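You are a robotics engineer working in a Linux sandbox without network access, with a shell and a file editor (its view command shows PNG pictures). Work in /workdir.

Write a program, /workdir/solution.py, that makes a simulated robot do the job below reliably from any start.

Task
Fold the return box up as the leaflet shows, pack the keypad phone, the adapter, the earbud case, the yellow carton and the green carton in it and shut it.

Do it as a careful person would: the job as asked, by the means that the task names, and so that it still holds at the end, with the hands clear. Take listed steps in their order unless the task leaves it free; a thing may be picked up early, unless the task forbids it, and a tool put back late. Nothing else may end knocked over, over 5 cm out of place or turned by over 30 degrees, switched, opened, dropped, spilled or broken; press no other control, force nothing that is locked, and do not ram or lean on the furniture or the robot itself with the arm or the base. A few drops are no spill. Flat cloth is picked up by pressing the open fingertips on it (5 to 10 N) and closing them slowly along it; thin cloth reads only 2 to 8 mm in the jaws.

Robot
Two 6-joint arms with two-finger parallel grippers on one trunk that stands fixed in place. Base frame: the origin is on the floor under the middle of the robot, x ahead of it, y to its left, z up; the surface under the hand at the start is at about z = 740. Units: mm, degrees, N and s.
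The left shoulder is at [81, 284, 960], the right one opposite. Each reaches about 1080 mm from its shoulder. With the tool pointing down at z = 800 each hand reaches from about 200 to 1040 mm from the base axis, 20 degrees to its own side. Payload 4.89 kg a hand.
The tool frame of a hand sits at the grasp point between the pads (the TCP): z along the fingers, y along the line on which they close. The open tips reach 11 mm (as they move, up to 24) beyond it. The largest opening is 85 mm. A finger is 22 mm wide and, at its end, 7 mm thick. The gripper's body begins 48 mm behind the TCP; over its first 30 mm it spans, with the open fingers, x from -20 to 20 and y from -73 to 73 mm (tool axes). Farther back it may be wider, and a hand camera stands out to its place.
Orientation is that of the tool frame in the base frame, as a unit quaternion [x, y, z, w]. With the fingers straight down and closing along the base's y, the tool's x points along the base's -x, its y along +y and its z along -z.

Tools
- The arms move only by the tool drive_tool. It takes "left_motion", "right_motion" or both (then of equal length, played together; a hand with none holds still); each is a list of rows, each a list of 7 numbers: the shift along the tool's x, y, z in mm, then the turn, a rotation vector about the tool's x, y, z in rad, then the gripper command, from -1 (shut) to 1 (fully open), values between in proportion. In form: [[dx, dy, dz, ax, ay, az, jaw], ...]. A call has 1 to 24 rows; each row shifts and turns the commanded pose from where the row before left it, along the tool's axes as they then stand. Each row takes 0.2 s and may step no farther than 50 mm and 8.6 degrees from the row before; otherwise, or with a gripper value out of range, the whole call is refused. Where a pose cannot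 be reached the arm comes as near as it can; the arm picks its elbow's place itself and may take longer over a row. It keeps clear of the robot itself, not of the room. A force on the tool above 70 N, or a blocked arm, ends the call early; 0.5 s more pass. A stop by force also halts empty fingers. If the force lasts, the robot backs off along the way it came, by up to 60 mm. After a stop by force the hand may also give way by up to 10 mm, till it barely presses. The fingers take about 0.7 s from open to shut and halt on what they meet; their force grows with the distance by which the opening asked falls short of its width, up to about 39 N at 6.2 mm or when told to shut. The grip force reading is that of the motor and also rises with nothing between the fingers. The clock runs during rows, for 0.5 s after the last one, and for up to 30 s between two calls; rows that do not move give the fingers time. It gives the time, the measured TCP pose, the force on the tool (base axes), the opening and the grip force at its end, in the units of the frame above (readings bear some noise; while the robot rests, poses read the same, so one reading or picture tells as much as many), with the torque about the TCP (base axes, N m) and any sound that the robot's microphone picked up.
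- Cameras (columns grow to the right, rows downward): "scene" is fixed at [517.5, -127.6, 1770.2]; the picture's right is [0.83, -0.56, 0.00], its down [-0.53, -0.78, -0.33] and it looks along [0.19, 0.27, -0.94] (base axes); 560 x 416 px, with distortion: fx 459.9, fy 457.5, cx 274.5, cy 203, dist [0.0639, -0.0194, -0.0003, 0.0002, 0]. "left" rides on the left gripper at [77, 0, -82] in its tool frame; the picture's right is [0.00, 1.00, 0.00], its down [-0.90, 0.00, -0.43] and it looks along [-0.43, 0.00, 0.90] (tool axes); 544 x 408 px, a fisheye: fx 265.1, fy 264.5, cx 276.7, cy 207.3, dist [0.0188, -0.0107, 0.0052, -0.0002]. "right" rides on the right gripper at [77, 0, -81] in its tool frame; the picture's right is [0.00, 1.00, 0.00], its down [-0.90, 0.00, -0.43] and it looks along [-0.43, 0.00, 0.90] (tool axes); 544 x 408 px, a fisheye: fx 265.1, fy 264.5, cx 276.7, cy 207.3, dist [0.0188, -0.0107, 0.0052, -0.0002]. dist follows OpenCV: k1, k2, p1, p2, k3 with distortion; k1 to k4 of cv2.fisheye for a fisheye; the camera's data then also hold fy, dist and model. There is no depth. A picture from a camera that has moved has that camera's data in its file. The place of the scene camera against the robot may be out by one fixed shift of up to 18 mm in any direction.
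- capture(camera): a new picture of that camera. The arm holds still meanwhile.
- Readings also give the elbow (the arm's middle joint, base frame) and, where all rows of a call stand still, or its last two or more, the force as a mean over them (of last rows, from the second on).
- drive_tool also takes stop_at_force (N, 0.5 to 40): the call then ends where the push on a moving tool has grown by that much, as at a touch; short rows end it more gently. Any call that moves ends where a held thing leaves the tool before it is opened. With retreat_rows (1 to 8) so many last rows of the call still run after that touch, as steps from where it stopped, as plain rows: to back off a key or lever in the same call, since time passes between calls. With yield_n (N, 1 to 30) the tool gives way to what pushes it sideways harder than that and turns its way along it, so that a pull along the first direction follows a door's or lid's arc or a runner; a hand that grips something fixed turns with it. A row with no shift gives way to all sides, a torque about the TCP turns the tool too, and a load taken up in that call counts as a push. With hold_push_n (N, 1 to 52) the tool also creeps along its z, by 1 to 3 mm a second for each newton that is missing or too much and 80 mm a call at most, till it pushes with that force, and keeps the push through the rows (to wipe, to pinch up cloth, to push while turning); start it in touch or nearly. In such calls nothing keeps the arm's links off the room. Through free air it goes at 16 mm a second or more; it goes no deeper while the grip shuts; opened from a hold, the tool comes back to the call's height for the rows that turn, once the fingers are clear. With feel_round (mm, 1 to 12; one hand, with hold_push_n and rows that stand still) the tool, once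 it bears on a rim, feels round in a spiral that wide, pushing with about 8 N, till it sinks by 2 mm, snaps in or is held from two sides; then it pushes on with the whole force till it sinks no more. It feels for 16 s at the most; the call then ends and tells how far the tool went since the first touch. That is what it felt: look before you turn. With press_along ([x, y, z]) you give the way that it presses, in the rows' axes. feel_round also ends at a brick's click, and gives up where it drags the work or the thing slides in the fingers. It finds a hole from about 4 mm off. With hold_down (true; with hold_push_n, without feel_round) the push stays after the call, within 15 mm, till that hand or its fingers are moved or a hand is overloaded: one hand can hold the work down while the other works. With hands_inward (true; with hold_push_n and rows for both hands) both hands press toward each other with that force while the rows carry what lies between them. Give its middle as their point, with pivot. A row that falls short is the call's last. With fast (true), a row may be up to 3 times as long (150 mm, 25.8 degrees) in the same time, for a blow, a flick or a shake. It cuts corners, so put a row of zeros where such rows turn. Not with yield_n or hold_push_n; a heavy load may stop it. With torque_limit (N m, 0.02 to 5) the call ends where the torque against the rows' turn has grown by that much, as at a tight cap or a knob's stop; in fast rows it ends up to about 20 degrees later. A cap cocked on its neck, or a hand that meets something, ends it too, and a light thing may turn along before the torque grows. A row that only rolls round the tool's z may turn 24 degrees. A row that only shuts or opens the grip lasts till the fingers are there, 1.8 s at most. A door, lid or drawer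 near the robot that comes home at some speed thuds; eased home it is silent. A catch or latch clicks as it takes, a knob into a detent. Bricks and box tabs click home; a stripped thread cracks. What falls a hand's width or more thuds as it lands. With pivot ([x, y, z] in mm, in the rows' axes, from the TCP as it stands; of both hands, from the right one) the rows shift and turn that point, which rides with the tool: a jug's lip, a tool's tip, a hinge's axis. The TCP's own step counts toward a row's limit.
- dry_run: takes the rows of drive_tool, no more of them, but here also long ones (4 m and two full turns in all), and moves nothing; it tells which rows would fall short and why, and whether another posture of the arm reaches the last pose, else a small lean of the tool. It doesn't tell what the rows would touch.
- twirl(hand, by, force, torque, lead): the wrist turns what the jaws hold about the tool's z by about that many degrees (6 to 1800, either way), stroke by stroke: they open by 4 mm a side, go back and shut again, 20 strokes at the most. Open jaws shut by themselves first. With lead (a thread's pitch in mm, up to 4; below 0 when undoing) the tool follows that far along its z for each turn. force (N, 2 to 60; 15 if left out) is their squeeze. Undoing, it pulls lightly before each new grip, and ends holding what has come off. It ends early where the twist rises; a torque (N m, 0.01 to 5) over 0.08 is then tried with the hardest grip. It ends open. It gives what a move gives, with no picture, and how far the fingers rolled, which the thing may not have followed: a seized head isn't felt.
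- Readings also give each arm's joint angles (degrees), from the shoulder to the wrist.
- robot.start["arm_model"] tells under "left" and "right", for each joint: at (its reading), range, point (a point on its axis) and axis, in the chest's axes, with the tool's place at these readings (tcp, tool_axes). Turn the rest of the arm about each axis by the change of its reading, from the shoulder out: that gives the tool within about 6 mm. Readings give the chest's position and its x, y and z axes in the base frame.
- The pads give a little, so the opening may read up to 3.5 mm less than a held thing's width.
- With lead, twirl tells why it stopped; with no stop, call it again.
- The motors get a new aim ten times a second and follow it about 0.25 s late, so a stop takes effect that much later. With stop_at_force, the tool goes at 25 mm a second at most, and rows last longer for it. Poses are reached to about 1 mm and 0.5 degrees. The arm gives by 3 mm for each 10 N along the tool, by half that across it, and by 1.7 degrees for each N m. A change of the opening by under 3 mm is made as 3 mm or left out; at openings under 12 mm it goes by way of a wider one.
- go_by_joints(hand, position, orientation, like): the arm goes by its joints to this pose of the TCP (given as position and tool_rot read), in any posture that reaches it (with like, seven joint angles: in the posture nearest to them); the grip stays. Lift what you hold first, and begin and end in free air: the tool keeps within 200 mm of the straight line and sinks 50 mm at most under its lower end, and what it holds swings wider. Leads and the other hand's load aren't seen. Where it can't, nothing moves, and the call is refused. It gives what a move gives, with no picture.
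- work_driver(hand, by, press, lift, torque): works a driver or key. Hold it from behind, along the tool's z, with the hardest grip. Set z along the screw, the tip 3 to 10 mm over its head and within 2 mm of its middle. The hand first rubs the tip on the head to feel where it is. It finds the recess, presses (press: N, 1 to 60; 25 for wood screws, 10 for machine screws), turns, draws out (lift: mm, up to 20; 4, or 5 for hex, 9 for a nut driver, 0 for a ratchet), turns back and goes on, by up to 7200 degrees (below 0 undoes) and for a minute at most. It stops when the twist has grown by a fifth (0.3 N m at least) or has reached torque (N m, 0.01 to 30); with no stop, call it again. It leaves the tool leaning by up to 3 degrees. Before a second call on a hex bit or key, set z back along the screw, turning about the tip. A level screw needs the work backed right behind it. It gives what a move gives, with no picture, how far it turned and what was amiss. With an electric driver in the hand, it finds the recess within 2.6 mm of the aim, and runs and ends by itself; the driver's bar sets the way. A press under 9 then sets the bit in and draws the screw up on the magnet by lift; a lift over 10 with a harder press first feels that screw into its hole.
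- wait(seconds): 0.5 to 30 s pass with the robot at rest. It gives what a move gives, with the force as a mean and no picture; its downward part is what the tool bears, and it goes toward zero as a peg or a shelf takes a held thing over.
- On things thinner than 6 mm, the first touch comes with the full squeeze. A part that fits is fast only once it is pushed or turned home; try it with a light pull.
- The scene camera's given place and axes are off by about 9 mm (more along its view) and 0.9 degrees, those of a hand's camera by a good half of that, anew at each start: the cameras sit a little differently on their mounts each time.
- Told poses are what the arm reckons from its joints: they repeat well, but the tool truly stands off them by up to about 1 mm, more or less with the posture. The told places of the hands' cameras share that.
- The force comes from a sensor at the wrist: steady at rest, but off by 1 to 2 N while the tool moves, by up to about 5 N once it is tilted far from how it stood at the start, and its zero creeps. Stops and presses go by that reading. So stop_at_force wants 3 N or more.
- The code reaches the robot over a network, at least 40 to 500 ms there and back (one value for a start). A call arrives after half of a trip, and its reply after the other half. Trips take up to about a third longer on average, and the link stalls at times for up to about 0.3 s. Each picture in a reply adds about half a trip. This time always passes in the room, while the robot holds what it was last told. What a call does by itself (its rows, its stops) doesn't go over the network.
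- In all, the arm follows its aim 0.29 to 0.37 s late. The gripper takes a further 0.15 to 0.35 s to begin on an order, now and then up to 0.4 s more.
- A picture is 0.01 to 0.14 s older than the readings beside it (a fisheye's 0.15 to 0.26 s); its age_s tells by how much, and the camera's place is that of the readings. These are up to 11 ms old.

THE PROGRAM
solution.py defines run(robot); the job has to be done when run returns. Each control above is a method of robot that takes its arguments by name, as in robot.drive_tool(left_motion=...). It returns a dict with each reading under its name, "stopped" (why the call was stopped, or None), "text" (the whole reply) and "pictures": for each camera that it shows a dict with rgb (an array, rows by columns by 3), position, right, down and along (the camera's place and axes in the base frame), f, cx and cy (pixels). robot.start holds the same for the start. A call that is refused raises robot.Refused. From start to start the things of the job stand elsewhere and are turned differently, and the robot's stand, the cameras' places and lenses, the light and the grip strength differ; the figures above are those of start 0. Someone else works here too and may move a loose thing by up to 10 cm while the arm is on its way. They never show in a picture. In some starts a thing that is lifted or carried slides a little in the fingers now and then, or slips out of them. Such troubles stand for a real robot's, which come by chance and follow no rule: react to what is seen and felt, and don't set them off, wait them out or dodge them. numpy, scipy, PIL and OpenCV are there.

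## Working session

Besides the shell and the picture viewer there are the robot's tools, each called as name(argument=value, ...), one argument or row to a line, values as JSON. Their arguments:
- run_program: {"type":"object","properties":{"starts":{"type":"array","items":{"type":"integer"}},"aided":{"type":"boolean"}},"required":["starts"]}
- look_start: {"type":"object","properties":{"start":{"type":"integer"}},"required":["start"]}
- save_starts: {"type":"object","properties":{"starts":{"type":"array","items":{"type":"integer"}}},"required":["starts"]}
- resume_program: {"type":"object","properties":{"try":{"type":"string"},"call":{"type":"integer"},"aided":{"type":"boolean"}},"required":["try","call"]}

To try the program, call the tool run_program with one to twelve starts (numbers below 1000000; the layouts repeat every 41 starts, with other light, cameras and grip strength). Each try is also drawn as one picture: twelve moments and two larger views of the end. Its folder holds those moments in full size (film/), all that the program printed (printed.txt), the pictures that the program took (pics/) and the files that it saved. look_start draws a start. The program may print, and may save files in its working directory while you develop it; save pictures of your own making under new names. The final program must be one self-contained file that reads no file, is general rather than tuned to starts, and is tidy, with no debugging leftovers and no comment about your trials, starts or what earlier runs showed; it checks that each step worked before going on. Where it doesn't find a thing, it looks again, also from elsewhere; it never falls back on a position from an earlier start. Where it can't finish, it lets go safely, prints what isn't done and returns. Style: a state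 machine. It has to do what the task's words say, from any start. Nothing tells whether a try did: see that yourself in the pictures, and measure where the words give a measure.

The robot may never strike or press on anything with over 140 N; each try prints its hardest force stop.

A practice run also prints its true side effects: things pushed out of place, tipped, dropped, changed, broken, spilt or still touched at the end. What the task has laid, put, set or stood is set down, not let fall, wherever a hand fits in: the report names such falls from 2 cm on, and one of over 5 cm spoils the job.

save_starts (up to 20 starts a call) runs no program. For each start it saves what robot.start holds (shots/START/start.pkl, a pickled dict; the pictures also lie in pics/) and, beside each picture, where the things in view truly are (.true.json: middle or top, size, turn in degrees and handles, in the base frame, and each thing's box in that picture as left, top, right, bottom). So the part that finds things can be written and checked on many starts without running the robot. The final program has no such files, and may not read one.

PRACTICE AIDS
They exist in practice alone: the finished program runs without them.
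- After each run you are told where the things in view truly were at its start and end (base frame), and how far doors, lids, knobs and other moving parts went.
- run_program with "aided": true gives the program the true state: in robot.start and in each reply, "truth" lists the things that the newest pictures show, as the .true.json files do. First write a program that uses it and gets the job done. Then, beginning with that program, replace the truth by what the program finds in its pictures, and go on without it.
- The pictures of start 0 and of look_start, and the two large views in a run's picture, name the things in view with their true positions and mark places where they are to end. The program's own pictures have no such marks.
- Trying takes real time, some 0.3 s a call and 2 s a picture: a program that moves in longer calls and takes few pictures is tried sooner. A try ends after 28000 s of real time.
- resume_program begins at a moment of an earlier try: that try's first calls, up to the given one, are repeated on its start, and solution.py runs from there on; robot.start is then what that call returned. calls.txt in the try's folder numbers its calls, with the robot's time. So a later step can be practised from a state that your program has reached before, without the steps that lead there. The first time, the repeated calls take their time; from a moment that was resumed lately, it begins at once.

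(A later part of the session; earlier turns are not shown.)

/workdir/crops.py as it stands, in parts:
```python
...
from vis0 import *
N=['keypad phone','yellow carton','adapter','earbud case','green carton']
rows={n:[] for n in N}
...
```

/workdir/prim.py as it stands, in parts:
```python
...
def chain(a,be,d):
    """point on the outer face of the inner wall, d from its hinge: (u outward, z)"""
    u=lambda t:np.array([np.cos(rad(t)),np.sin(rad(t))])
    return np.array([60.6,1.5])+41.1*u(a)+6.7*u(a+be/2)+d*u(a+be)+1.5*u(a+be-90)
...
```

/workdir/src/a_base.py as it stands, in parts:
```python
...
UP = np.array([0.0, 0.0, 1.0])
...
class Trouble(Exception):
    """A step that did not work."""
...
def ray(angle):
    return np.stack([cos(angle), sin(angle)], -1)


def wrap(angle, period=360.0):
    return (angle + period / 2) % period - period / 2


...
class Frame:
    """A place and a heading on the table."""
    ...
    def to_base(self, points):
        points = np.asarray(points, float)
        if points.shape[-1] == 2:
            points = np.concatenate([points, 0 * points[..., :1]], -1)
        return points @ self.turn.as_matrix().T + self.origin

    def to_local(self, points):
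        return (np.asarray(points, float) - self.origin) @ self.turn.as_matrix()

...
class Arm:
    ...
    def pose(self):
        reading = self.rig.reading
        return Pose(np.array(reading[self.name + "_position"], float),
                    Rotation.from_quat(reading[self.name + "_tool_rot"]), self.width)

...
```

View /workdir/v/a.png

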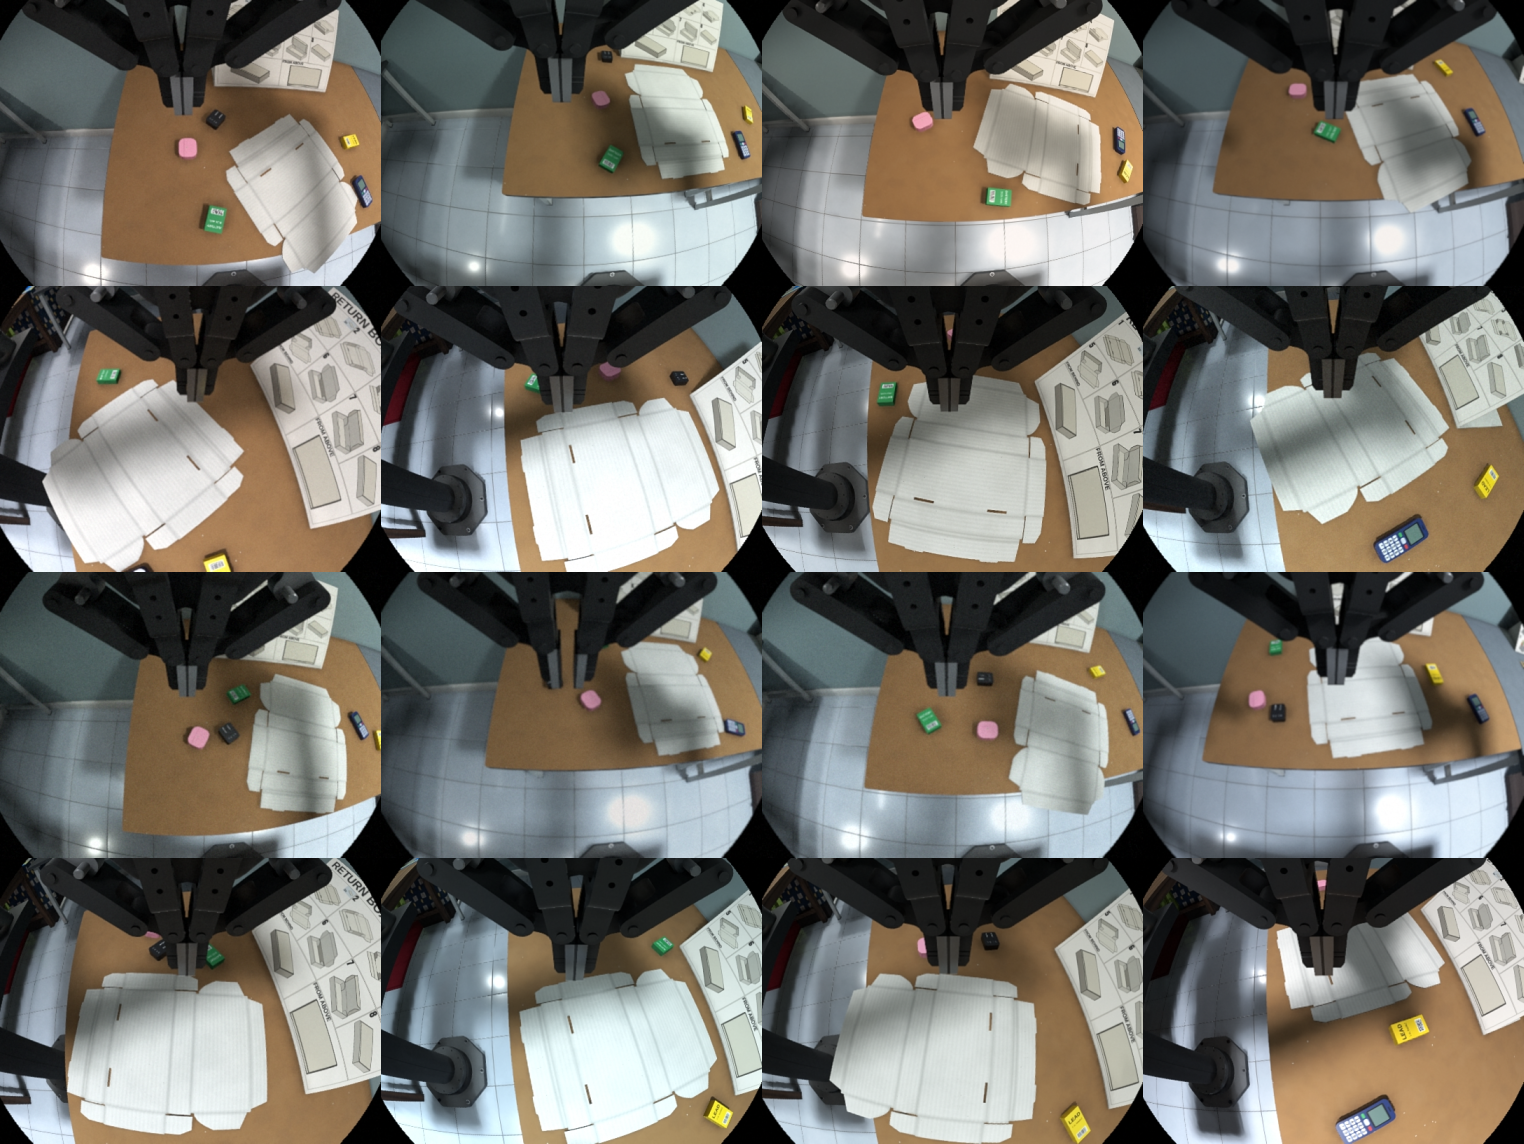

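```bash
cd /workdir && cat > src/b_vision.py <<'E'


# ---------------------------------------------------------------------------------------------- seeing

TABLE_Z = 740.0
CARD = 3.0   # thickness of the card
CELL = 4.0   # size of a cell of the table's map
GRID = np.stack(np.meshgrid(np.arange(200, 1400, CELL), np.arange(-720, 720, CELL), indexing="ij"), -1)
MOUNT_SPREAD = np.array([5.0, 5.0, 5.0, 0.6, 0.6, 0.6])  # how far off a hand's camera may sit, and be turned

# The rims of the box's panels on its right half, from front to back, and how high each stands.
RIMS = {
    "inner wall": ([(0, -146.5), (49, -146.5), (51, -149.2), (84, -149.2), (86, -146.5), (115.3, -146.5),
                    (117.8, -109.3)], CARD),
    "front ear": ([(123.7, -109.3), (150.5, -109.3), (160.3, -89), (160.3, -57.5)], CARD),
    "side": ([(161.8, -57.5), (161.8, 57.5)], CARD),
    "back ear": ([(160.3, 57.5), (160.3, 86), (150.5, 106), (123.7, 106)], CARD),
    "wing": ([(118, 108), (128, 111), (138, 121), (150, 144), (150, 194), (118, 206)], CARD),
    "flap": ([(111.5, 213), (101.5, 246), (0, 246)], CARD),
    "flat front wall": ([(122.3, -101), (122.3, -66)], CARD),
    "flat back wall": ([(121.6, 66), (121.6, 101)], CARD),
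    "raised front": ([(0, -62.1), (120, -62.1)], 44.8),
    "raised side": ([(123.1, -55), (123.1, 55)], 41.7),
}
FLAT_BLANK = ("inner wall", "front ear", "side", "back ear", "wing", "flap")
BLANK_SHAPE = np.array([point for name in FLAT_BLANK for point in RIMS[name][0]], float)
BLANK_SHAPE = np.concatenate([BLANK_SHAPE, BLANK_SHAPE[::-1] * [-1, 1]])

Outline = namedtuple("Outline", "points normals heights")


def outline_of(lines, spacing, margin):
    """Evenly spread points along (corners, height) lines that run counterclockwise round a thing."""
    parts = []
    for corners, height in lines:
        for a, b in zip(np.array(corners[:-1], float), np.array(corners[1:], float)):
            length = np.linalg.norm(b - a)
            if length > 2 * margin:
                along, count = (b - a) / length, max(1, round((length - 2 * margin) / spacing))
                parts += [(a + along * (margin + (length - 2 * margin) * (k + 0.5) / count),
                           (along[1], -along[0]), height) for k in range(count)]
    return Outline(*map(np.array, zip(*parts)))


def box_outline(names):
    right = [RIMS[name] for name in names]
    return outline_of(right + [([(-x, y) for x, y in corners[::-1]], h) for corners, h in right], 5.0, 2.0)


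def rounded_shape(size, radius):
    """The corners of a rectangle with rounded corners, counterclockwise."""
    return np.array([(np.array(size[:2]) / 2 - radius) * np.sign(ray(45 + quarter)) + radius * ray(quarter + angle)
                     for quarter in range(0, 360, 90) for angle in np.linspace(0, 90, 2 + int(radius / 4))])


def on_map(*shapes, margin=0.0):
    """The cells of the table's map that these polygons cover, grown by margin."""
    cells = np.zeros(GRID.shape[:2], np.uint8)
    for shape in shapes:
        cv2.fillPoly(cells, [np.round((shape[:, 1::-1] - GRID[0, 0, ::-1]) / CELL).astype(np.int32)], 1)
    return distance_to(cells > 0) <= margin


def distance_to(cells):
    return CELL * cv2.distanceTransform(np.uint8(~cells), cv2.DIST_L2, cv2.DIST_MASK_PRECISE)


class Picture:
    """A picture of a hand's camera. Its colours are told against the table's, which cancels tint and shade."""

    def __init__(self, data, mount):
        self.mount = mount
        self.place = np.array(data["position"], float)
        self.axes = np.array([data["right"], data["down"], data["along"]], float)
        self.focal, self.centre = np.array([data["f"], data["fy"]]), np.array([data["cx"], data["cy"]])
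        self.dist = np.array(data["dist"][:4], float)
        self.rgb = np.float32(data["rgb"])
        logs = np.log(cv2.GaussianBlur(self.rgb, (0, 0), 0.7) + 4)
        red, blue, light = logs[..., 0] - logs[..., 1], logs[..., 2] - logs[..., 1], logs.mean(-1)
        brown = (red > 0.12) & (red < 0.6) & (blue < -0.22) & (blue > -0.9) & (light > 3.8)
        if brown.sum() < 1500:
            raise Trouble("a picture shows no table")
        red, blue, light = (layer - np.median(layer[brown]) for layer in (red, blue, light))
        rows, columns = np.indices(light.shape)
        clear = np.hypot(columns - self.centre[0], rows - self.centre[1]) < 1.07 * self.focal[0]
        clear[[0, -1]] = clear[:, [0, -1]] = False
        grey = (abs(red + 0.28) < 0.15) & (abs(blue - 0.37) < 0.18)
        _, blobs = cv2.connectedComponents(np.uint8((grey & (light < -0.45)) | (light < -1.5) | ~clear))
        kinds = {
            "table": (np.hypot(red / 0.12, blue / 0.18) < 1) & (light > -1.5),
            "card": grey & (light > -0.55),
            "green": (red < -0.48) & (blue < 0.3),
            "yellow": (red < -0.06) & (red > -0.42) & (blue < -0.16) & (light > -0.7),
            "pink": (red > -0.1) & (blue > 0.33) & (light > -0.5),
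            "blue": (red < -0.25) & (blue > 0.58),
            "black": (blobs > 0) & (blobs != blobs[0, 0]) & (blue < 0.58) & (red > -0.48),
        }
        kinds["ground"] = kinds["table"] | kinds["card"]
        kinds["other"] = ~kinds["ground"]
        self.kinds = {name: np.float32(kind & clear) for name, kind in kinds.items()}

    def project(self, points, mount=None):
        mount = self.mount if mount is None else mount
        turn = Rotation.from_rotvec(mount[3:], degrees=True).as_matrix()
        x, y, z = np.moveaxis(((points - self.place) @ self.axes.T - mount[:3]) @ turn, -1, 0)
        radius = np.hypot(x, y) + 1e-9
        angle = np.minimum(np.arctan2(radius, z), 1.5)
        scale = angle * np.polyval([*self.dist[::-1], 1], angle ** 2) / radius
        return np.stack([x * scale, y * scale], -1) * self.focal + self.centre

    @staticmethod
    def read(layer, pixels):
        return cv2.remap(layer, np.float32(pixels), None, cv2.INTER_LINEAR)

    def shows(self, kind, points):
        """How much each of these points (rows by columns by 3) looks like that kind of surface."""
        return self.read(self.kinds[kind], self.project(points))

    def mapped(self, kind, height):
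        return self.shows(kind, np.dstack([GRID, np.full(GRID.shape[:2], TABLE_Z + height)]))

    def silhouette(self, outline, frame):
        """The outline as it is seen from here: the foot of the faces in view and the top of the others."""
        facing = ((frame.to_local(self.place)[:2] - outline.points) * outline.normals).sum(-1) > 0
        return np.column_stack([outline.points, np.where(facing, 0, outline.heights)])

    def edges(self, outline, frame, inside, outside, reach):
        """Looks across the outline, within reach pixels, for the step from one kind of surface to the other."""
        points = self.silhouette(outline, frame)
        normals = np.column_stack([outline.normals, 0 * outline.heights])
        pixels = self.project(frame.to_base(points))
        along = self.project(frame.to_base(points + np.cross(UP, normals))) - pixels
        across = np.stack([-along[:, 1], along[:, 0]], -1) / (np.linalg.norm(along, axis=1, keepdims=True) + 1e-9)
        across *= np.sign(((self.project(frame.to_base(points + normals)) - pixels) * across).sum(-1))[:, None]
        steps = np.arange(-2 * reach - 14, 2 * reach + 15) / 2
        lines = pixels[:, None] + steps[:, None] * across[:, None]
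        inner, outer = self.read(self.kinds[inside], lines), self.read(self.kinds[outside], lines)
        middle = np.arange(14, len(steps) - 14)
        step = np.minimum(np.mean([inner[:, middle - k] for k in range(4, 8)], 0),
                          np.mean([outer[:, middle + k] for k in range(4, 8)], 0))
        near = np.where(step > 0.7, abs(steps[middle]), np.inf)
        found = np.flatnonzero(np.isfinite(near.min(1)))
        colours, at = self.read(self.rgb, lines)[found], middle[near[found].argmin(1)]
        for _ in range(3):
            window = np.take_along_axis(colours, (at[:, None] + np.arange(-6, 7))[..., None], 1)
            within, beyond = window[:, :2].mean(1), window[:, -2:].mean(1)
            contrast = within - beyond
            share = ((window - beyond[:, None]) * contrast[:, None]).sum(-1) / ((contrast ** 2).sum(-1)[:, None] + 1)
            offset = steps[at] + (np.clip(share, 0, 1).sum(1) - 6.5) / 2
            at = np.clip(np.round(2 * (offset - steps[0])).astype(int), 6, len(steps) - 7)
        return found, points[found], pixels[found] + offset[:, None] * across[found], across[found]


def fit_outline(pictures, outline, frame, inside, outside, reaches=(10, 5, 3, 2), calibrate=False):
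    """Moves frame till the outline lies on the pictures' edges; with calibrate, corrects the cameras too.

    Returns the frame, and for each point of the outline whether an edge was seen right on it.
    """
    mounts = list({id(picture.mount): picture.mount for picture in pictures}.values()) if calibrate else []
    slots = {id(mount): slice(3 + 6 * k, 9 + 6 * k) for k, mount in enumerate(mounts)}
    guess = np.array([*frame.origin[:2], frame.yaw])
    values = np.concatenate([guess, *mounts])
    for reach in reaches:
        edges = [picture.edges(outline, frame, inside, outside, reach) for picture in pictures]

        def misses(trial):
            moved = Frame(*trial[:2], frame.origin[2], trial[2])
            return [((picture.project(moved.to_base(points), trial[slots[id(picture.mount)]] if calibrate else None)
                      - pixels) * across).sum(-1) for picture, (_, points, pixels, across) in zip(pictures, edges)]

        def errors(trial):
            return np.concatenate([*misses(trial), (trial[:3] - guess) / 50,
                                   *(trial[slot] / MOUNT_SPREAD for slot in slots.values())])

        values = least_squares(errors, values, loss="cauchy", f_scale=reach / 4, x_scale="jac", max_nfev=15).x
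        frame = Frame(*values[:2], frame.origin[2], wrap(values[2]))
        for mount in mounts:
            mount[:] = values[slots[id(mount)]]
    seen = np.zeros(len(outline.points), bool)
    for (found, *_), miss in zip(edges, misses(values)):
        seen[found[abs(miss) < 1.3]] = True
    return frame, seen


def pins_down(outline, seen):
    """How many points' worth of edge were seen across the direction in which a fit is least sure."""
    return np.linalg.eigvalsh(outline.normals[seen].T @ outline.normals[seen])[0]


def search_blank(pictures):
    """Finds the flat blank anywhere on the table; returns its frame and the share of its rim that was seen."""
    table, card = (sum(picture.mapped(kind, CARD) for picture in pictures) for kind in ("table", "card"))
    table, card = (layer / np.maximum(table + card, 1) for layer in (table, card))
    half = int(300 / CELL)
    best = []
    for yaw in range(-180, 180, 4):
        inside = np.zeros((2 * half + 1, 2 * half + 1), np.uint8)
        corners = Frame(0, 0, 0, yaw).to_base(BLANK_SHAPE)[:, 1::-1] / CELL + half
        cv2.fillPoly(inside, [np.round(corners).astype(np.int32)], 1)
        ring = np.float32(cv2.dilate(inside, np.ones((7, 7))) - inside)
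        inside = np.float32(inside) / inside.sum()
        score = (cv2.filter2D(table, -1, ring / ring.sum() - 6 * inside, borderType=cv2.BORDER_CONSTANT)
                 + cv2.filter2D(card, -1, inside / 2, borderType=cv2.BORDER_CONSTANT))
        best.append((score.max(), yaw, GRID[np.unravel_index(score.argmax(), score.shape)]))
    first = max(best, key=lambda entry: entry[0])
    second = max((entry for entry in best if abs(wrap(entry[1] - first[1])) > 150), key=lambda entry: entry[0])
    outline = box_outline(FLAT_BLANK)
    fits = [max((fit_outline([picture], outline, Frame(*place, TABLE_Z, yaw), "card", "table")
                 for picture in pictures), key=lambda fit: fit[1].sum()) for _, yaw, place in (first, second)]
    frame, seen = max(fits, key=lambda fit: fit[1].sum())
    return frame, seen.mean()


class Item:
    """A thing to be packed: its looks, its place in the box, and where it was last seen."""

    def __init__(self, name, size, radius, colour, grip_axis, berth, berth_closing):
        self.name, self.size, self.colour = name, size, colour
        self.grip_axis, self.berth, self.berth_closing = grip_axis, berth, berth_closing
        self.shape = rounded_shape(size, radius)
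        self.outline = outline_of([([*self.shape, self.shape[0]], size[2] - radius / 8)], 3.0, 1.0)
        self.frame = None
        self.packed = False

    def footprint(self):
        return self.frame.to_base(self.shape)

    def fit(self, picture, frame, reaches=(6, 3, 2)):
        """The item's frame near this one, and the share of its outline that bears the fit out."""
        frame, seen = fit_outline([picture], self.outline, frame, "other", "ground", reaches)
        rim = picture.silhouette(self.outline, frame)
        rim[:, :2] -= 3 * self.outline.normals
        tinted = picture.shows(self.colour, frame.to_base(rim)[None]).mean()
        return frame, seen.mean() * (tinted > 0.3) * (pins_down(self.outline, seen) > 4)

    def search(self, picture, region, floor=TABLE_Z):
        """The best fit to any patch of the item's colour within this region of the map."""
        patches = np.uint8((picture.mapped(self.colour, floor - TABLE_Z + self.size[2] / 2) > 0.5) & region)
        patches = cv2.morphologyEx(patches, cv2.MORPH_CLOSE, np.ones((3, 3)))
        _, _, stats, middles = cv2.connectedComponentsWithStats(patches)
        area = stats[1:, cv2.CC_STAT_AREA] * CELL ** 2 / (self.size[0] * self.size[1])
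        shifts = np.array([(x, y, 0) for x in range(-18, 19, 3) for y in range(-18, 19, 3)])
        normals = np.column_stack([self.outline.normals, 0 * self.outline.heights])
        fits = [(None, 0.0)]
        for middle in middles[1:][(area > 0.2) & (area < 5)]:
            trials = []
            for yaw in range(0, 180, 9):
                frame = Frame(*(GRID[0, 0] + CELL * middle[::-1]), floor, yaw)
                rim = picture.silhouette(self.outline, frame)
                inner, outer = (frame.to_base(rim + depth * normals)[::2] + shifts[:, None] for depth in (-2.5, 3.5))
                score = (picture.shows(self.colour, inner) + picture.shows("other", inner)
                         + picture.shows("ground", outer) - picture.shows(self.colour, outer)).mean(1)
                trials.append((score.max(), Frame(*(frame.origin + shifts[score.argmax()]), yaw)))
            fits.append(self.fit(picture, max(trials, key=lambda trial: trial[0])[1]))
        return max(fits, key=lambda fit: fit[1])


def things_to_pack():
    """In the order of packing: the back row of the box first, gripped across it, then the front row."""
    return [Item("keypad phone", (44, 98, 17), 7, "blue", 0, (48, 26), 90),
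            Item("yellow carton", (38, 72, 18), 1, "yellow", 0, (-55, 29), 90),
            Item("green carton", (38, 56, 17), 1, "green", 1, (69, -21), 0),
            Item("adapter", (36, 44, 18), 4, "black", 1, (-3, -21), 0),
            Item("earbud case", (48, 42, 18), 15, "pink", 0, (-72, -19), 0)]


def bare_table(pictures):
    """The cells of the map where the pictures show the table's top."""
    bare = np.uint8(np.max([picture.mapped("table", 0) for picture in pictures], 0) > 0.5)
    bare = cv2.morphologyEx(cv2.morphologyEx(bare, cv2.MORPH_CLOSE, np.ones((3, 3))), cv2.MORPH_OPEN, np.ones((3, 3)))
    _, labels, stats, _ = cv2.connectedComponentsWithStats(bare)
    return np.isin(labels, 1 + np.flatnonzero(stats[1:, cv2.CC_STAT_AREA] * CELL ** 2 > 30000))
E
cat > vt.py <<'E'
import pickle,glob,time,sys
exec(open('src/a_base.py').read()+open('src/b_vision.py').read())
np.set_printoptions(precision=1,suppress=True,linewidth=200)
def load(d):
    o=pickle.load(open(d+'/survey.pkl','rb')); m={'left':np.zeros(6),'right':np.zeros(6)}
    T={t['name']:t for v in o for t in v['truth']}
    return o,m,[Picture(v['pic'],m[v['hand']]) for v in o],T
def trueframe(T):
    b=T['return box']; ax=[t['axis'] for n,t in T.items() if n=='return box front wall' or n=='return box back wall']
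    return b['centre'],b['yaw']
if __name__=='__main__':
  for d in sorted(glob.glob('runs/03[56]*')):
    o,m,P,T=load(d); t=time.time()
    f,s=search_blank(P[:4]); t1=time.time()-t
    c,y=trueframe(T)
    O=box_outline(FLAT_BLANK)
    g,seen=fit_outline(P,O,f,'card','table',(14,8,4,2,2),calibrate=True)
    print(d[5:],'coarse',f.origin[:2]-c[:2],'%.1f %.2f'%(wrap(f.yaw-y),s),'fine',g.origin[:2]-c[:2],'%.1f %.2f'%(wrap(g.yaw-y),seen.mean()),m['left'],m['right'],'t %.1f %.1f'%(t1,time.time()-t-t1))
    print('    single',*[fit_outline([p],O,g,'card','table')[0].origin[:2]-g.origin[:2] for p in P])
E
python vt.py
```

```text
035_start0 coarse [ 7. -4.] 0.4 0.95 fine [-0.3  0.1] 0.4 0.98 [-2.9  0.1  0.1  0.8 -0.2  0.1] [ 2.3 -1.3 -7.6  0.4  0.  -0.2] t 1.2 0.5
    single [-0.6  0.3] [0.2 0.1] [0.9 0.5] [-0.7 -0.9] [-1.1  0.5] [-0.2  0.4] [0.1 0.6] [-1.  -1.9] [ 0.  -0.4] [ 1.1 -0.8]
036_start13 coarse [-2.2 -7.5] -0.4 0.61 fine [0.3 0. ] -0.6 0.77 [-1.6 -0.7  4.   0.2  0.2  0.8] [ 6.3 -1.2 -8.4 -0.2 -0.3  0.1] t 1.2 0.4
    single [ 0.  -0.2] [-0.7 -0.6] [0.8 1.3] [0.3 0.2] [1.5 1. ] [0.4 0. ] [ 0.5 -1. ] [-0.4  0.3] [-0.2  0.2] [-0.6 -0.4]
036_start19 coarse [-13.8   0.2] 0.6 0.61 fine [-1.3 -0.3] 0.2 1.00 [-4.2 -7.6  9.6  0.   0.2 -0.3] [-2.6  7.3  6.4 -0.4  0.2  0.4] t 1.3 0.4
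    single [-0.2 -0.6] [ 0.4 -0.5] [ 2.2 -0.3] [ 0.2 -0.8] [-1.   0.1] [-0.2  0.4] [-0.2  0.6] [ 0.1 -0.9] [0.3 0.4] [0.2 0.1]
036_start2 coarse [1.  4.9] 0.2 0.96 fine [ 0.1 -0.1] 0.1 1.00 [-3.3  2.5  2.5  0.3 -0.3  0.2] [ 0.2  6.6 -0.7 -0.2  0.4 -0.2] t 1.4 0.4
    single [ 0. -0.] [-0.4 -0.4] [0.4 0.9] [ 0.7 -0.4] [-0.4  0.9] [0.2 0.2] [0.7 0.3] [-0.9 -0.7] [-0.1 -0.2] [ 0.  -0.8]
036_start23 coarse [ 1.1 -3. ] 0.3 0.64 fine [ 1.  -0.8] 0.1 0.82 [ 4.3  2.7  5.6  0.2 -0.4  0.2] [ 2.5 -1.8  4.   0.  -0.2  0. ] t 1.3 0.3
    single [-1.5 -0.5] [ 0.4 -0.5] [1.1 0.2] [-0.5 -0. ] [-0.2  0.4] [0.4 0.2] [0.4 0.1] [-0.4 -0.3] [0.  0.2] [ 0.  -0.3]
036_start30 coarse [ 5.9 -0.5] 1.2 0.91 fine [0.1 0.3] 0.5 0.98 [-0.4  4.8 -8.9  0.1  0.6 -0.2] [ 2.1  1.4 -7.3  0.7 -0.5  0.3] t 1.3 0.4
    single [-0.2  0.1] [-0.2 -0.5] [ 0.8 -1.1] [ 0.4 -0.5] [-1.4  0.1] [-1.   0.1] [-0.7  0.3] [ 0.2 -0.1] [0.3 0.2] [0.6 0.6]
036_start32 coarse [10.4  1.4] 0.2 0.69 fine [-0.3 -0.5] 0.1 0.97 [-1.1 -4.3 -7.6 -0.5 -0.2  0.4] [ 4.9  3.6  2.1 -0.8 -0.1 -0.1] t 1.2 0.5
    single [-3.5  1.3] [ 0.2 -0.4] [5.6 0.1] [ 0.6 -0.9] [-4.1  0.9] [-1.9  0.2] [0.4 0.7] [-0.1 -0.9] [-0.1  0.2] [ 0.3 -0.3]
036_start5 coarse [-7.3 -0.8] -1.0 0.70 fine [ 1.6 -0.2] -0.0 0.73 [-2.7  4.8  0.2  0.2  0.5 -0.8] [ 0.2  2.7  4.2  0.4  0.2 -0.1] t 1.2 0.3
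    single [-0.1  0.1] [-0.2 -0.4] [0.1 0.2] [ 0.4 -0.8] [-0.5  0.7] [0.8 0. ] [ 0.3 -0.1] [-0.8 -0.8] [0.1 0.2] [-0.2 -0.2]
036_start6 coarse [-8.7  1.6] -0.2 0.96 fine [-1.8 -0.1] 0.2 0.99 [ 4.3 -1.8 -2.9  0.2 -0.1  0.4] [-4.2 -1.   7.4 -0.9  0.4 -0. ] t 1.2 0.3
    single [-1.3  0.5] [-0.4  0.1] [1.4 0.7] [0.3 0.1] [-0.4  0.6] [-0.2  0. ] [0.5 0.4] [-0.1 -0.5] [-0.  -0.8] [ 0.6 -0.7]
```

```bash
cd /workdir && cat > vt2.py <<'E'
from vt import *
from collections import defaultdict
res=defaultdict(list); O=box_outline(FLAT_BLANK); E=defaultdict(list)
for d in sorted(glob.glob('runs/03[56]*')):
    o,m,P,T=load(d)
    f,s=search_blank(P[:4]); g,seen=fit_outline(P,O,f,'card','table',(14,8,4,2,2),calibrate=True)
    if '32' not in d[8:]:
      for p in P[4:]:
        found,pts,pix,ac=p.edges(O,g,'card','table',3)
        miss=((pix-p.project(g.to_base(pts)))*ac).sum(-1); sc=((p.project(g.to_base(pts+np.c_[O.normals[found],0*found]))-p.project(g.to_base(pts)))*ac).sum(-1)
        for i,x,s_ in zip(found,miss/sc,sc):
            if s_>.5: res[(round(abs(O.points[i,0])),round(O.points[i,1]))].append(x)
    bare=bare_table(P[:4]); region=distance_to(bare)<50
    cols=[GRID[np.argmax(bare[:,j]),j,0] for j in range(GRID.shape[1]) if abs(GRID[0,j,1])<400 and bare[:,j].any()]
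    back=[GRID[-1-np.argmax(bare[::-1,j]),j,0] for j in range(GRID.shape[1]) if abs(GRID[0,j,1])<170 and bare[:,j].any()]
    line=d[5:]+' edge %s back %s'%(np.percentile(cols,[5,25,50]),np.percentile(back,[5,50]))
    t=time.time()
    for it in things_to_pack():
        tr=T[it.name]; r=[it.search(p,region) for p in P]
        err=lambda f:(np.hypot(*(f.origin[:2]-tr['centre'][:2])),wrap(f.yaw-tr['yaw'],180))
        line+='\n   %-8s'%it.name[:7]+' '.join('   -      ' if f is None else '%.2f:%.0f/%.0f '%(s,*err(f)) for f,s in r)
        for f,s in r:
            if f is not None: E[it.name].append((s,*err(f)))
    if len(sys.argv)>1 and d.endswith(tuple(sys.argv[1:])): print(line,'%.1f'%(time.time()-t))
    else: print(line.split('\n')[0])
print(' '.join('%s:%.1f'%(k,np.median(v)) for k,v in list(sorted(res.items(),key=lambda kv:kv[0][::-1]))[::2]))
for k,v in E.items():
    v=np.array(v); good=(v[:,1]<5)&(abs(v[:,2])<8)
    print(k,'good',good.sum(),np.percentile(v[good,0],[5,25,50])*100,'bad scores',np.sort(v[~good,0])[-5:]*100,'err',np.percentile(v[v[:,0]>.6,1],[50,90,100]),np.percentile(abs(v[v[:,0]>.6,2]),[50,90,100]))
E
python vt2.py start19 start6
```

```text
035_start0 edge [548. 548. 552.] back [ 564. 1000.]
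036_start13 edge [452. 452. 452.] back [920. 924.]
036_start19 edge [600. 600. 600.] back [1052. 1288.]
   keypad     -       0.66:1/0     -       0.47:44/-1     -       0.60:5/1     -          -          -          -      
   yellow  0.66:10/-0  1.00:1/0     -       0.71:0/-0     -       0.62:8/0     -          -       0.62:4/-0     -      
   green c 0.86:1/0  0.84:2/0     -          -       1.00:1/-0  0.98:1/-0  0.77:1/-0  0.38:5/-0  0.82:1/-0  0.52:3/-0 
   adapter    -       0.42:848/3  0.48:5/89     -       0.90:2/1     -       0.50:274/14  0.69:285/21     -       0.73:1/1 
   earbud  0.72:1/1  0.66:4/51  0.88:2/-1  0.97:1/1  0.91:1/1  1.00:1/1  0.78:1/2     -       0.88:1/2  0.94:1/-1  1.9
036_start2 edge [552. 552. 552.] back [932.8 948. ]
036_start23 edge [596. 600. 600.] back [1032. 1284.]
036_start30 edge [452. 452. 452.] back [924.8 932. ]
036_start32 edge [596. 596. 596.] back [1060. 1064.]
036_start5 edge [552. 552. 552.] back [1020. 1024.]
036_start6 edge [596. 596. 600.] back [1060. 1064.]
   keypad     -       0.75:1/2     -       0.71:1/0     -          -       0.33:40/-89  0.50:4/1  0.64:3/0     -      
   yellow  0.59:6/2  0.71:1/-2  0.85:0/-1  0.87:1/0  0.46:6/6  0.65:1/1  1.00:1/0  1.00:1/-0  0.63:0/0  0.69:0/0 
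   green c 0.77:3/-0  0.98:2/1  0.68:2/0     -          -       0.96:2/-0     -          -       1.00:2/1     -      
   adapter    -          -       0.71:2/0     -          -       0.77:606/-77     -          -          -          -      
   earbud  0.84:0/1  0.41:3/0  0.81:3/2     -          -       0.50:3/11     -          -          -          -       1.8
(55, -149):0.2 (65, -149):0.3 (75, -149):0.2 (4, -146):0.0 (14, -146):0.1 (24, -146):0.0 (34, -146):0.0 (44, -146):0.1 (96, -146):-0.0 (106, -146):-0.0 (116, -142):0.3 (116, -133):0.5 (117, -123):0.4 (118, -114):0.5 (133, -109):0.1 (142, -109):0.1 (152, -105):-0.0 (156, -97):0.1 (160, -85):-0.1 (160, -76):-0.1 (160, -66):-0.1 (162, -53):0.3 (162, -43):0.3 (162, -33):0.3 (162, -23):0.4 (162, -13):0.3 (162, -3):0.3 (162, 8):0.2 (162, 18):0.3 (162, 28):0.3 (162, 38):0.3 (162, 48):0.4 (160, 62):-0.1 (160, 72):-0.0 (160, 82):0.1 (156, 94):0.0 (152, 102):-0.0 (133, 106):0.2 (142, 106):0.1 (123, 110):-0.9 (135, 118):-1.4 (143, 130):-0.5 (148, 140):-0.4 (150, 154):-0.2 (150, 164):-0.1 (150, 174):-0.1 (150, 184):-0.1 (146, 196):-0.3 (136, 199):-0.1 (127, 203):-0.1 (110, 217):0.7 (107, 227):0.1 (104, 237):-0.4 (4, 246):0.1 (14, 246):0.0 (24, 246):-0.1 (34, 246):0.1 (43, 246):-0.0 (53, 246):-0.2 (63, 246):-0.3 (73, 246):-0.1 (82, 246):-0.2 (92, 246):-0.1
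keypad phone good 21 [50.  66.2 75. ] bad scores [32.5 38.8 47.5 60. ] err [1.2 3.3 3.9] [0.2 1.6 1.7]
yellow carton good 43 [63.4 78.7 88.2] bad scores [ 58.8  61.8  66.2  98.5 100. ] err [1.3 4.  9.7] [0.4 1.7 3.8]
green carton good 60 [51.6 76.3 85.7] bad scores [37.5] err [1.6 2.6 4.8] [0.3 1.2 4.1]
adapter good 27 [71.5 91.7 97.9] bad scores [60.4 64.6 68.8 75.  77.1] err [  1.3 256.7 606.5] [ 0.6 69.  88.8]
earbud case good 48 [53.3 78.1 87.5] bad scores [59.4 65.6 75.  87.5 90.6] err [2.  3.5 5.7] [ 0.8  5.3 85.6]
```

```bash
cd /workdir && python - <<'E'
s=open('src/b_vision.py').read()
s=s.replace('''    def edges(self, outline, frame, inside, outside, reach):
        """Looks across the outline, within reach pixels, for the step from one kind of surface to the other."""''','''    def edges(self, outline, frame, contrasts, reach):
        """Looks across the outline, within reach pixels, for a step between an (inside, outside) pair of kinds."""''')
s=s.replace('''        inner, outer = self.read(self.kinds[inside], lines), self.read(self.kinds[outside], lines)
        middle = np.arange(14, len(steps) - 14)
        step = np.minimum(np.mean([inner[:, middle - k] for k in range(4, 8)], 0),
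                          np.mean([outer[:, middle + k] for k in range(4, 8)], 0))
''','''        middle, depths = np.arange(14, len(steps) - 14), np.arange(4, 8)[:, None]
        step = np.max([np.minimum(self.read(self.kinds[inside], lines)[:, middle - depths].mean(1),
                                  self.read(self.kinds[outside], lines)[:, middle + depths].mean(1))
                       for inside, outside in contrasts], 0)
''')
s=s.replace("def fit_outline(pictures, outline, frame, inside, outside, reaches","def fit_outline(pictures, outline, frame, contrasts=CARD_EDGES, reaches")
s=s.replace("picture.edges(outline, frame, inside, outside, reach)","picture.edges(outline, frame, contrasts, reach)")
s=s.replace(', yaw), "card", "table")',', yaw))')
s=s.replace('self.outline, frame, "other", "ground", reaches','self.outline, frame, ITEM_EDGES, reaches')
s=s.replace('''Outline = namedtuple''','''CARD_EDGES = (("card", "table"),)
ITEM_EDGES = (("card", "table"), ("other", "ground"))

Outline = namedtuple''')
open('src/b_vision.py','w').write(s)
E
sed -i "s/,'card','table',(14/,CARD_EDGES,(14/; s/,'card','table',3)/,CARD_EDGES,3)/; s/,'card','table')/)/" vt.py vt2.py
cat > vt3.py <<'E'
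from vt import *
O=box_outline(FLAT_BLANK); ims=[]
def crop(p,it,f,label):
    uv=p.project(f.to_base(p.silhouette(it.outline,f))); c=uv.mean(0).astype(int); R=45
    im=np.pad(p.rgb.astype(np.uint8)[:,:,::-1],((R,R),(R,R),(0,0)))[c[1]:c[1]+2*R,c[0]:c[0]+2*R]
    if im.shape[:2]!=(2*R,2*R): return np.zeros((225,225,3),np.uint8)
    im=cv2.resize(im,None,fx=2.5,fy=2.5,interpolation=cv2.INTER_CUBIC)
    for q in (uv-c+R+.5)*2.5-.5: cv2.circle(im,tuple(np.round(q).astype(int)),1,(0,0,255),-1)
    cv2.putText(im,label,(2,14),0,.45,(255,255,0),1); return im
for d in sorted(glob.glob('runs/03[56]*')):
    if '32' in d[8:]: continue
    o,m,P,T=load(d)
    f,s=search_blank(P[:4]); g,seen=fit_outline(P,O,f,CARD_EDGES,(14,8,4,2,2),calibrate=True)
    region=distance_to(bare_table(P[:4]))<50
    for it in things_to_pack():
        tr=T[it.name]; best=[]
        for k,p in enumerate(P):
            f,s=it.search(p,region)
            if f is None: continue
            e=np.hypot(*(f.origin[:2]-tr['centre'][:2])),wrap(f.yaw-tr['yaw'],180)
            if k<4: best.append(s)
            if s>.6 and (e[0]>4.5 or abs(e[1])>8): ims.append(crop(p,it,f,'%s %d %s %.2f %.0f/%.0f'%(d[14:],k,it.name[:3],s,*e)))
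        if max(best+[0])<.75: print(d,it.name,best)
print(len(ims))
while len(ims)%7: ims.append(ims[0]*0)
cv2.imwrite('v/a.png',np.vstack([np.hstack(ims[i:i+7]) for i in range(0,len(ims),7)]))
E
python vt3.py
```

```text
runs/035_start0 adapter [np.float64(0.4791666666666667)]
runs/036_start13 keypad phone [np.float64(0.675)]
runs/036_start13 adapter [np.float64(0.5208333333333334), np.float64(0.6041666666666666), np.float64(0.6875)]
runs/036_start19 keypad phone [np.float64(0.675), np.float64(0.475)]
runs/036_start19 adapter [np.float64(0.4583333333333333)]
runs/036_start23 adapter [np.float64(0.4583333333333333), np.float64(0.4375)]
runs/036_start30 yellow carton [np.float64(0.6323529411764706)]
14
```

View /workdir/v/a.png

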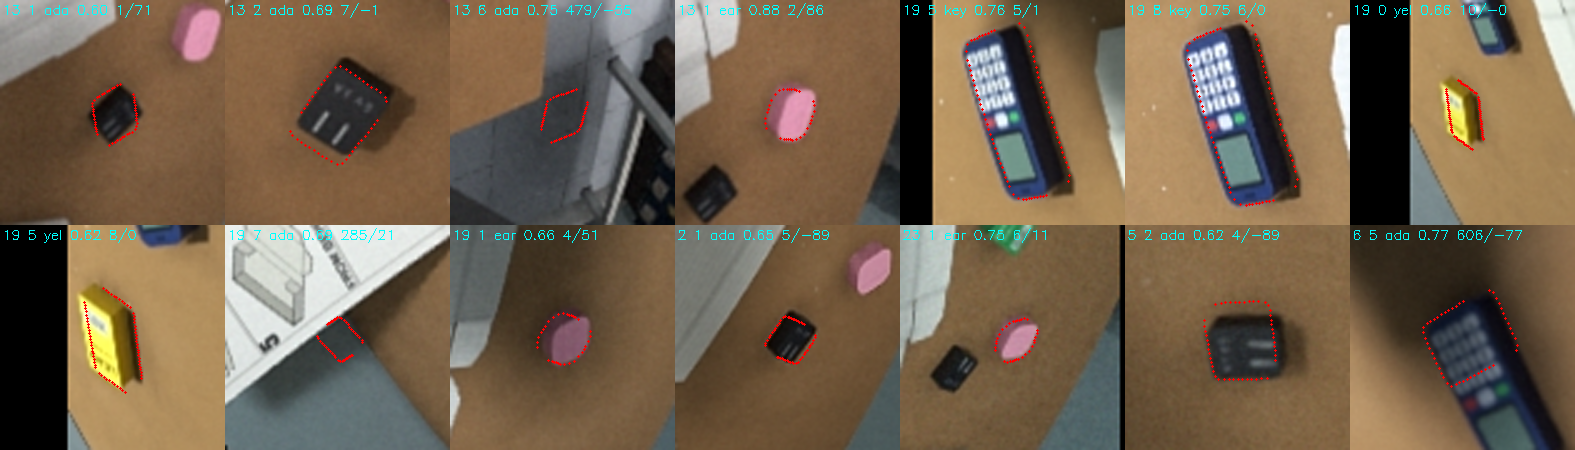

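```bash
cd /workdir && python - <<'E'
s=open('src/b_vision.py').read()
a=s.index("        grey = (abs(red"); b=s.index("        self.kinds = {")
s=s[:a]+'''        table = np.float32((np.hypot(red / 0.12, blue / 0.18) < 1) & (light > -1.5) & clear)
        grey = (abs(red + 0.28) < 0.15) & (abs(blue - 0.37) < 0.18)
        shade = cv2.blur(table * light, (41, 41)) / (cv2.blur(table, (41, 41)) + 0.01)
        dark = ((grey & (light - shade < -0.1)) | (light < -1.3)) & (table == 0)
        _, blobs = cv2.connectedComponents(np.uint8(dark | ~clear))
        kinds = {
            "table": table > 0,
            "thing": table == 0,
            "card": grey & (light > -0.55),
            "white": grey & (light - shade > 0.15),
            "green": (red < -0.48) & (blue < 0.3),
            "yellow": (red < -0.06) & (red > -0.42) & (blue < -0.16) & (light > -0.7),
            "pink": (red > -0.1) & (blue > 0.33) & (light > -0.5),
            "blue": (red < -0.25) & (blue > 0.58),
            "black": dark & (blobs != blobs[0, 0]) & (blue < 0.58) & (red > -0.48),
        }
        kinds["coloured"] = kinds["thing"] & ~kinds["white"]
'''+s[b:]
s=s.replace('ITEM_EDGES = (("card", "table"), ("other", "ground"))','ITEM_EDGES = (("thing", "table"), ("coloured", "white"))')
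a=s.index("        step = np.max([np.minimum"); b=s.index("        found = np.flatnonzero")
s=s[:a]+'''        near = np.min([np.where(np.minimum(self.read(self.kinds[inside], lines)[:, middle - depths].mean(1),
                                           self.read(self.kinds[outside], lines)[:, middle + depths].mean(1)) > 0.7,
                                abs(steps[middle]) + 100 * rank, np.inf)
                       for rank, (inside, outside) in enumerate(contrasts)], 0)
'''+s[b:]
s=s.replace('''        return frame, seen.mean() * (tinted > 0.3) * (pins_down(self.outline, seen) > 4)''','''        worst_side = min(seen[self.outline.normals @ ray(angle) > 0.7].mean() for angle in range(0, 360, 90))
        return frame, (2 * seen.mean() + worst_side) / 3 * (tinted > 0.3)''')
s=s.replace('''                score = (picture.shows(self.colour, inner) + picture.shows("other", inner)
                         + picture.shows("ground", outer) - picture.shows(self.colour, outer)).mean(1)''','''                score = (picture.shows(self.colour, inner) - picture.shows(self.colour, outer)
                         + picture.shows("thing", inner) - picture.shows("thing", outer)).mean(1)''')
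s=s.replace('''            fits.append(self.fit(picture, max(trials, key=lambda trial: trial[0])[1]))''','''            best = max(trials, key=lambda trial: trial[0])[1]
            fits += [self.fit(picture, Frame(*best.origin, best.yaw + quarter)) for quarter in (0, 90)]''')
open('src/b_vision.py','w').write(s)
E
python vt3.py; python vt2.py | tail -5
```

```text
runs/035_start0 adapter []
runs/036_start13 keypad phone [np.float64(0.6224137931034482)]
runs/036_start13 yellow carton [np.float64(0.5998217468805704), np.float64(0.43137254901960786), np.float64(0.4411764705882353)]
runs/036_start13 green carton [np.float64(0.5432900432900433), np.float64(0.7045454545454546)]
runs/036_start19 keypad phone [np.float64(0.5994252873563218), np.float64(0.39999999999999997)]
runs/036_start19 adapter [np.float64(0.3194444444444445), np.float64(0.2777777777777778), np.float64(0.34722222222222227)]
runs/036_start2 keypad phone [np.float64(0.6589080459770115), np.float64(0.7287878787878789)]
runs/036_start2 yellow carton [np.float64(0.5588235294117647)]
runs/036_start2 green carton [np.float64(0.4285714285714286), np.float64(0.7240259740259741)]
runs/036_start30 yellow carton [np.float64(0.4215686274509804)]
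runs/036_start6 keypad phone [np.float64(0.6839080459770116), np.float64(0.5053030303030303)]
runs/036_start6 adapter [np.float64(0.47008547008547), np.float64(0.5651709401709403)]
runs/036_start6 earbud case [np.float64(0.7053571428571428), np.float64(0.3333333333333333), np.float64(0.6369047619047619)]
8
keypad phone good 23 [34.3 52.5 67.6] bad scores [61.  63.8] err [1.9 4.6 6.4] [0.6 1.6 1.8]
yellow carton good 45 [42.4 55.9 75.9] bad scores [ 39.2  42.6  51.4  97.6 100. ] err [1.3 3.6 6.2] [0.5 1.7 3.8]
green carton good 61 [32.1 57.3 74.7] bad scores [40.4] err [1.7 2.5 4.8] [0.2 1.3 2.7]
adapter good 41 [62.8 91.2 95.6] bad scores [44.  44.1 47.  58.2 63. ] err [  1.2   2.  631.1] [ 0.6  1.1 61.7]
earbud case good 49 [31.2 56.8 77.4] bad scores [84.2 84.3 91.1 93.2 94.2] err [2.  3.8 6.3] [ 1.2 68.4 85.7]
```

View /workdir/v/a.png

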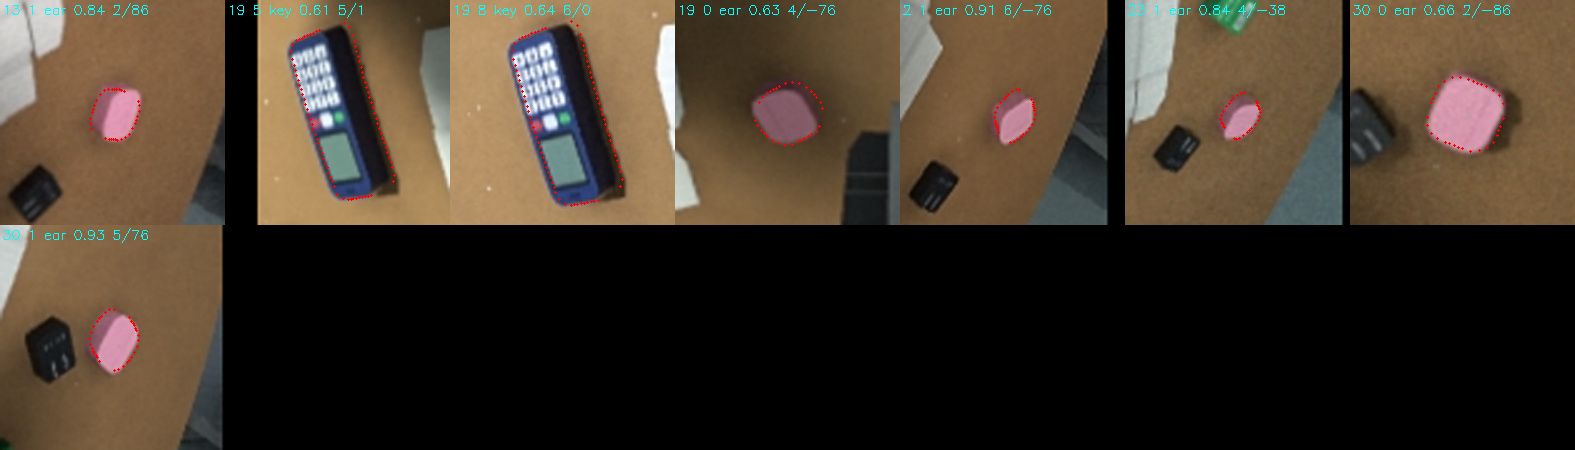

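```bash
cd /workdir && cat > vt4.py <<'E'
from vt import *
O=box_outline(FLAT_BLANK); ims=[]
def kindimg(p):
    k=p.kinds; im=np.zeros(p.rgb.shape,np.uint8)+60
    for n,c in (('table',(0,70,140)),('card',(160,160,160)),('white',(255,255,255)),('green',(0,200,0)),('yellow',(0,255,255)),('pink',(200,100,255)),('blue',(255,0,0)),('black',(0,0,0))): im[k[n]>0]=c
    return im
if __name__=='__main__':
  for d,k in (('runs/035_start0',2),('runs/036_start19',2),('runs/036_start6',2)):
    o,m,P,T=load(d); p=P[k]
    ims.append(np.vstack([p.rgb.astype(np.uint8)[::-1,::-1,::-1],kindimg(p)[::-1,::-1]]))
  cv2.imwrite('v/a.png',np.hstack(ims))
E
python vt4.py
```

```text
(no output)
```

View /workdir/v/a.png

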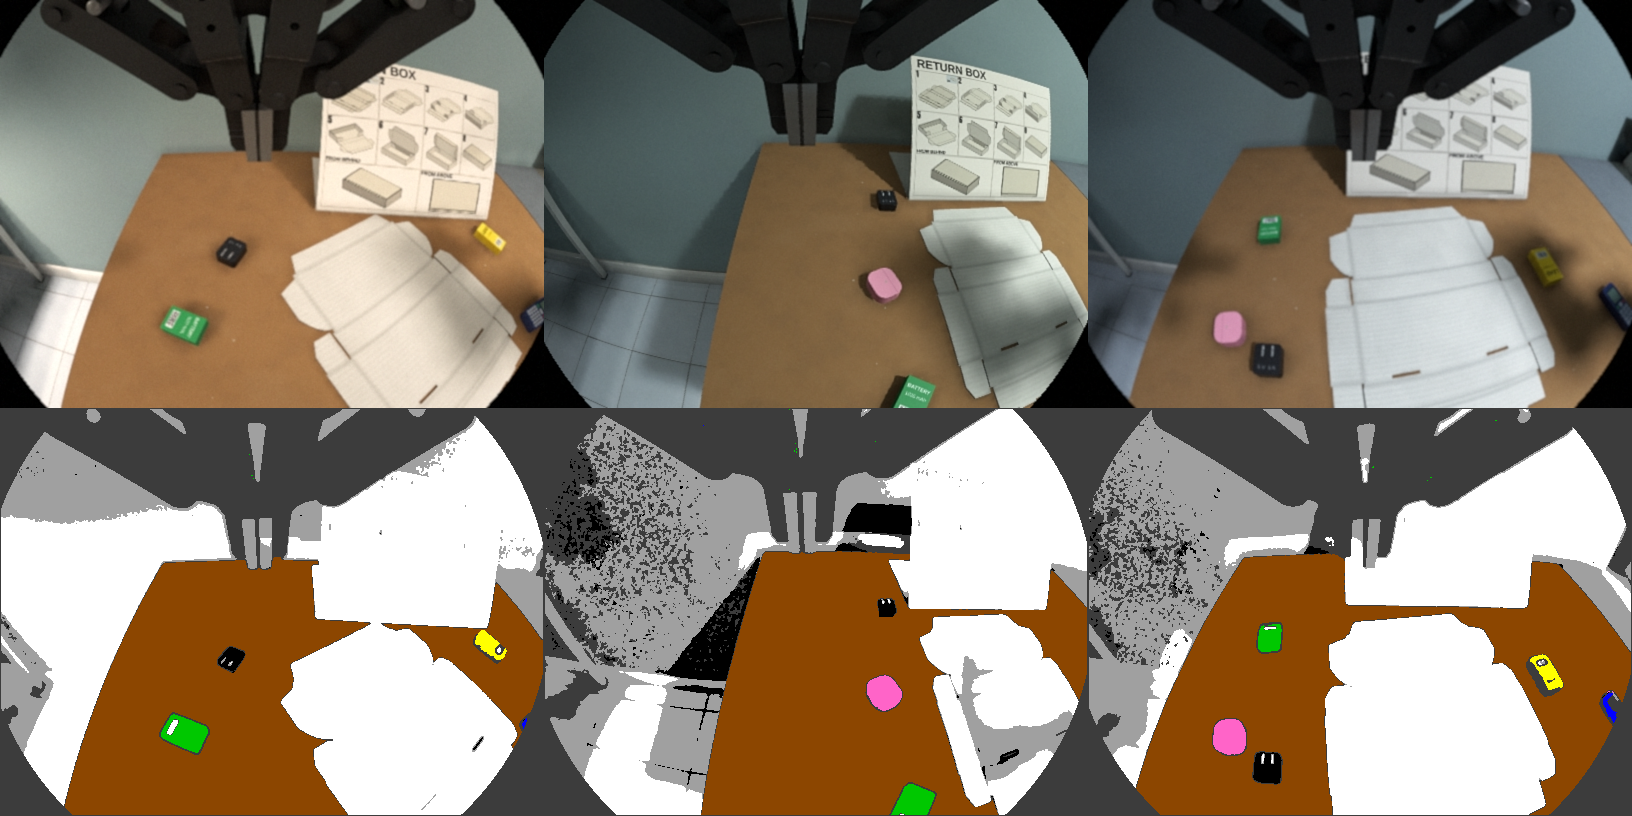

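```bash
cd /workdir && python - <<'E'
from vt import *
O=box_outline(FLAT_BLANK); ims=[]
for d in ('runs/035_start0','runs/036_start19','runs/036_start6'):
    o,m,P,T=load(d); f,s=search_blank(P[:4]); g,seen=fit_outline(P,O,f,CARD_EDGES,(14,8,4,2,2),calibrate=True)
    b=bare_table(P[:4]); im=np.dstack([b*90,b*90,np.max([p.mapped('black',9) for p in P[:4]],0)*255]).astype(np.uint8)
    print(T['adapter'])
    ims.append(im[::-1,::-1])
cv2.imwrite('v/a.png',np.hstack(ims))
E
```

```text
{'name': 'adapter', 'centre': [917.0, 323.0, 749.0], 'size': [36.0, 44.0, 18.0], 'yaw': 62.0, 'tilt': 0, 'foot_top_z': [740.0, 758.0]}
{'name': 'adapter', 'centre': [1046.0, 118.0, 749.0], 'size': [36.0, 44.0, 18.0], 'yaw': -92.0, 'tilt': 0, 'foot_top_z': [740.0, 758.0]}
{'name': 'adapter', 'centre': [735.0, 386.0, 749.0], 'size': [36.0, 44.0, 18.0], 'yaw': -86.0, 'tilt': 0, 'foot_top_z': [740.0, 758.0]}
```

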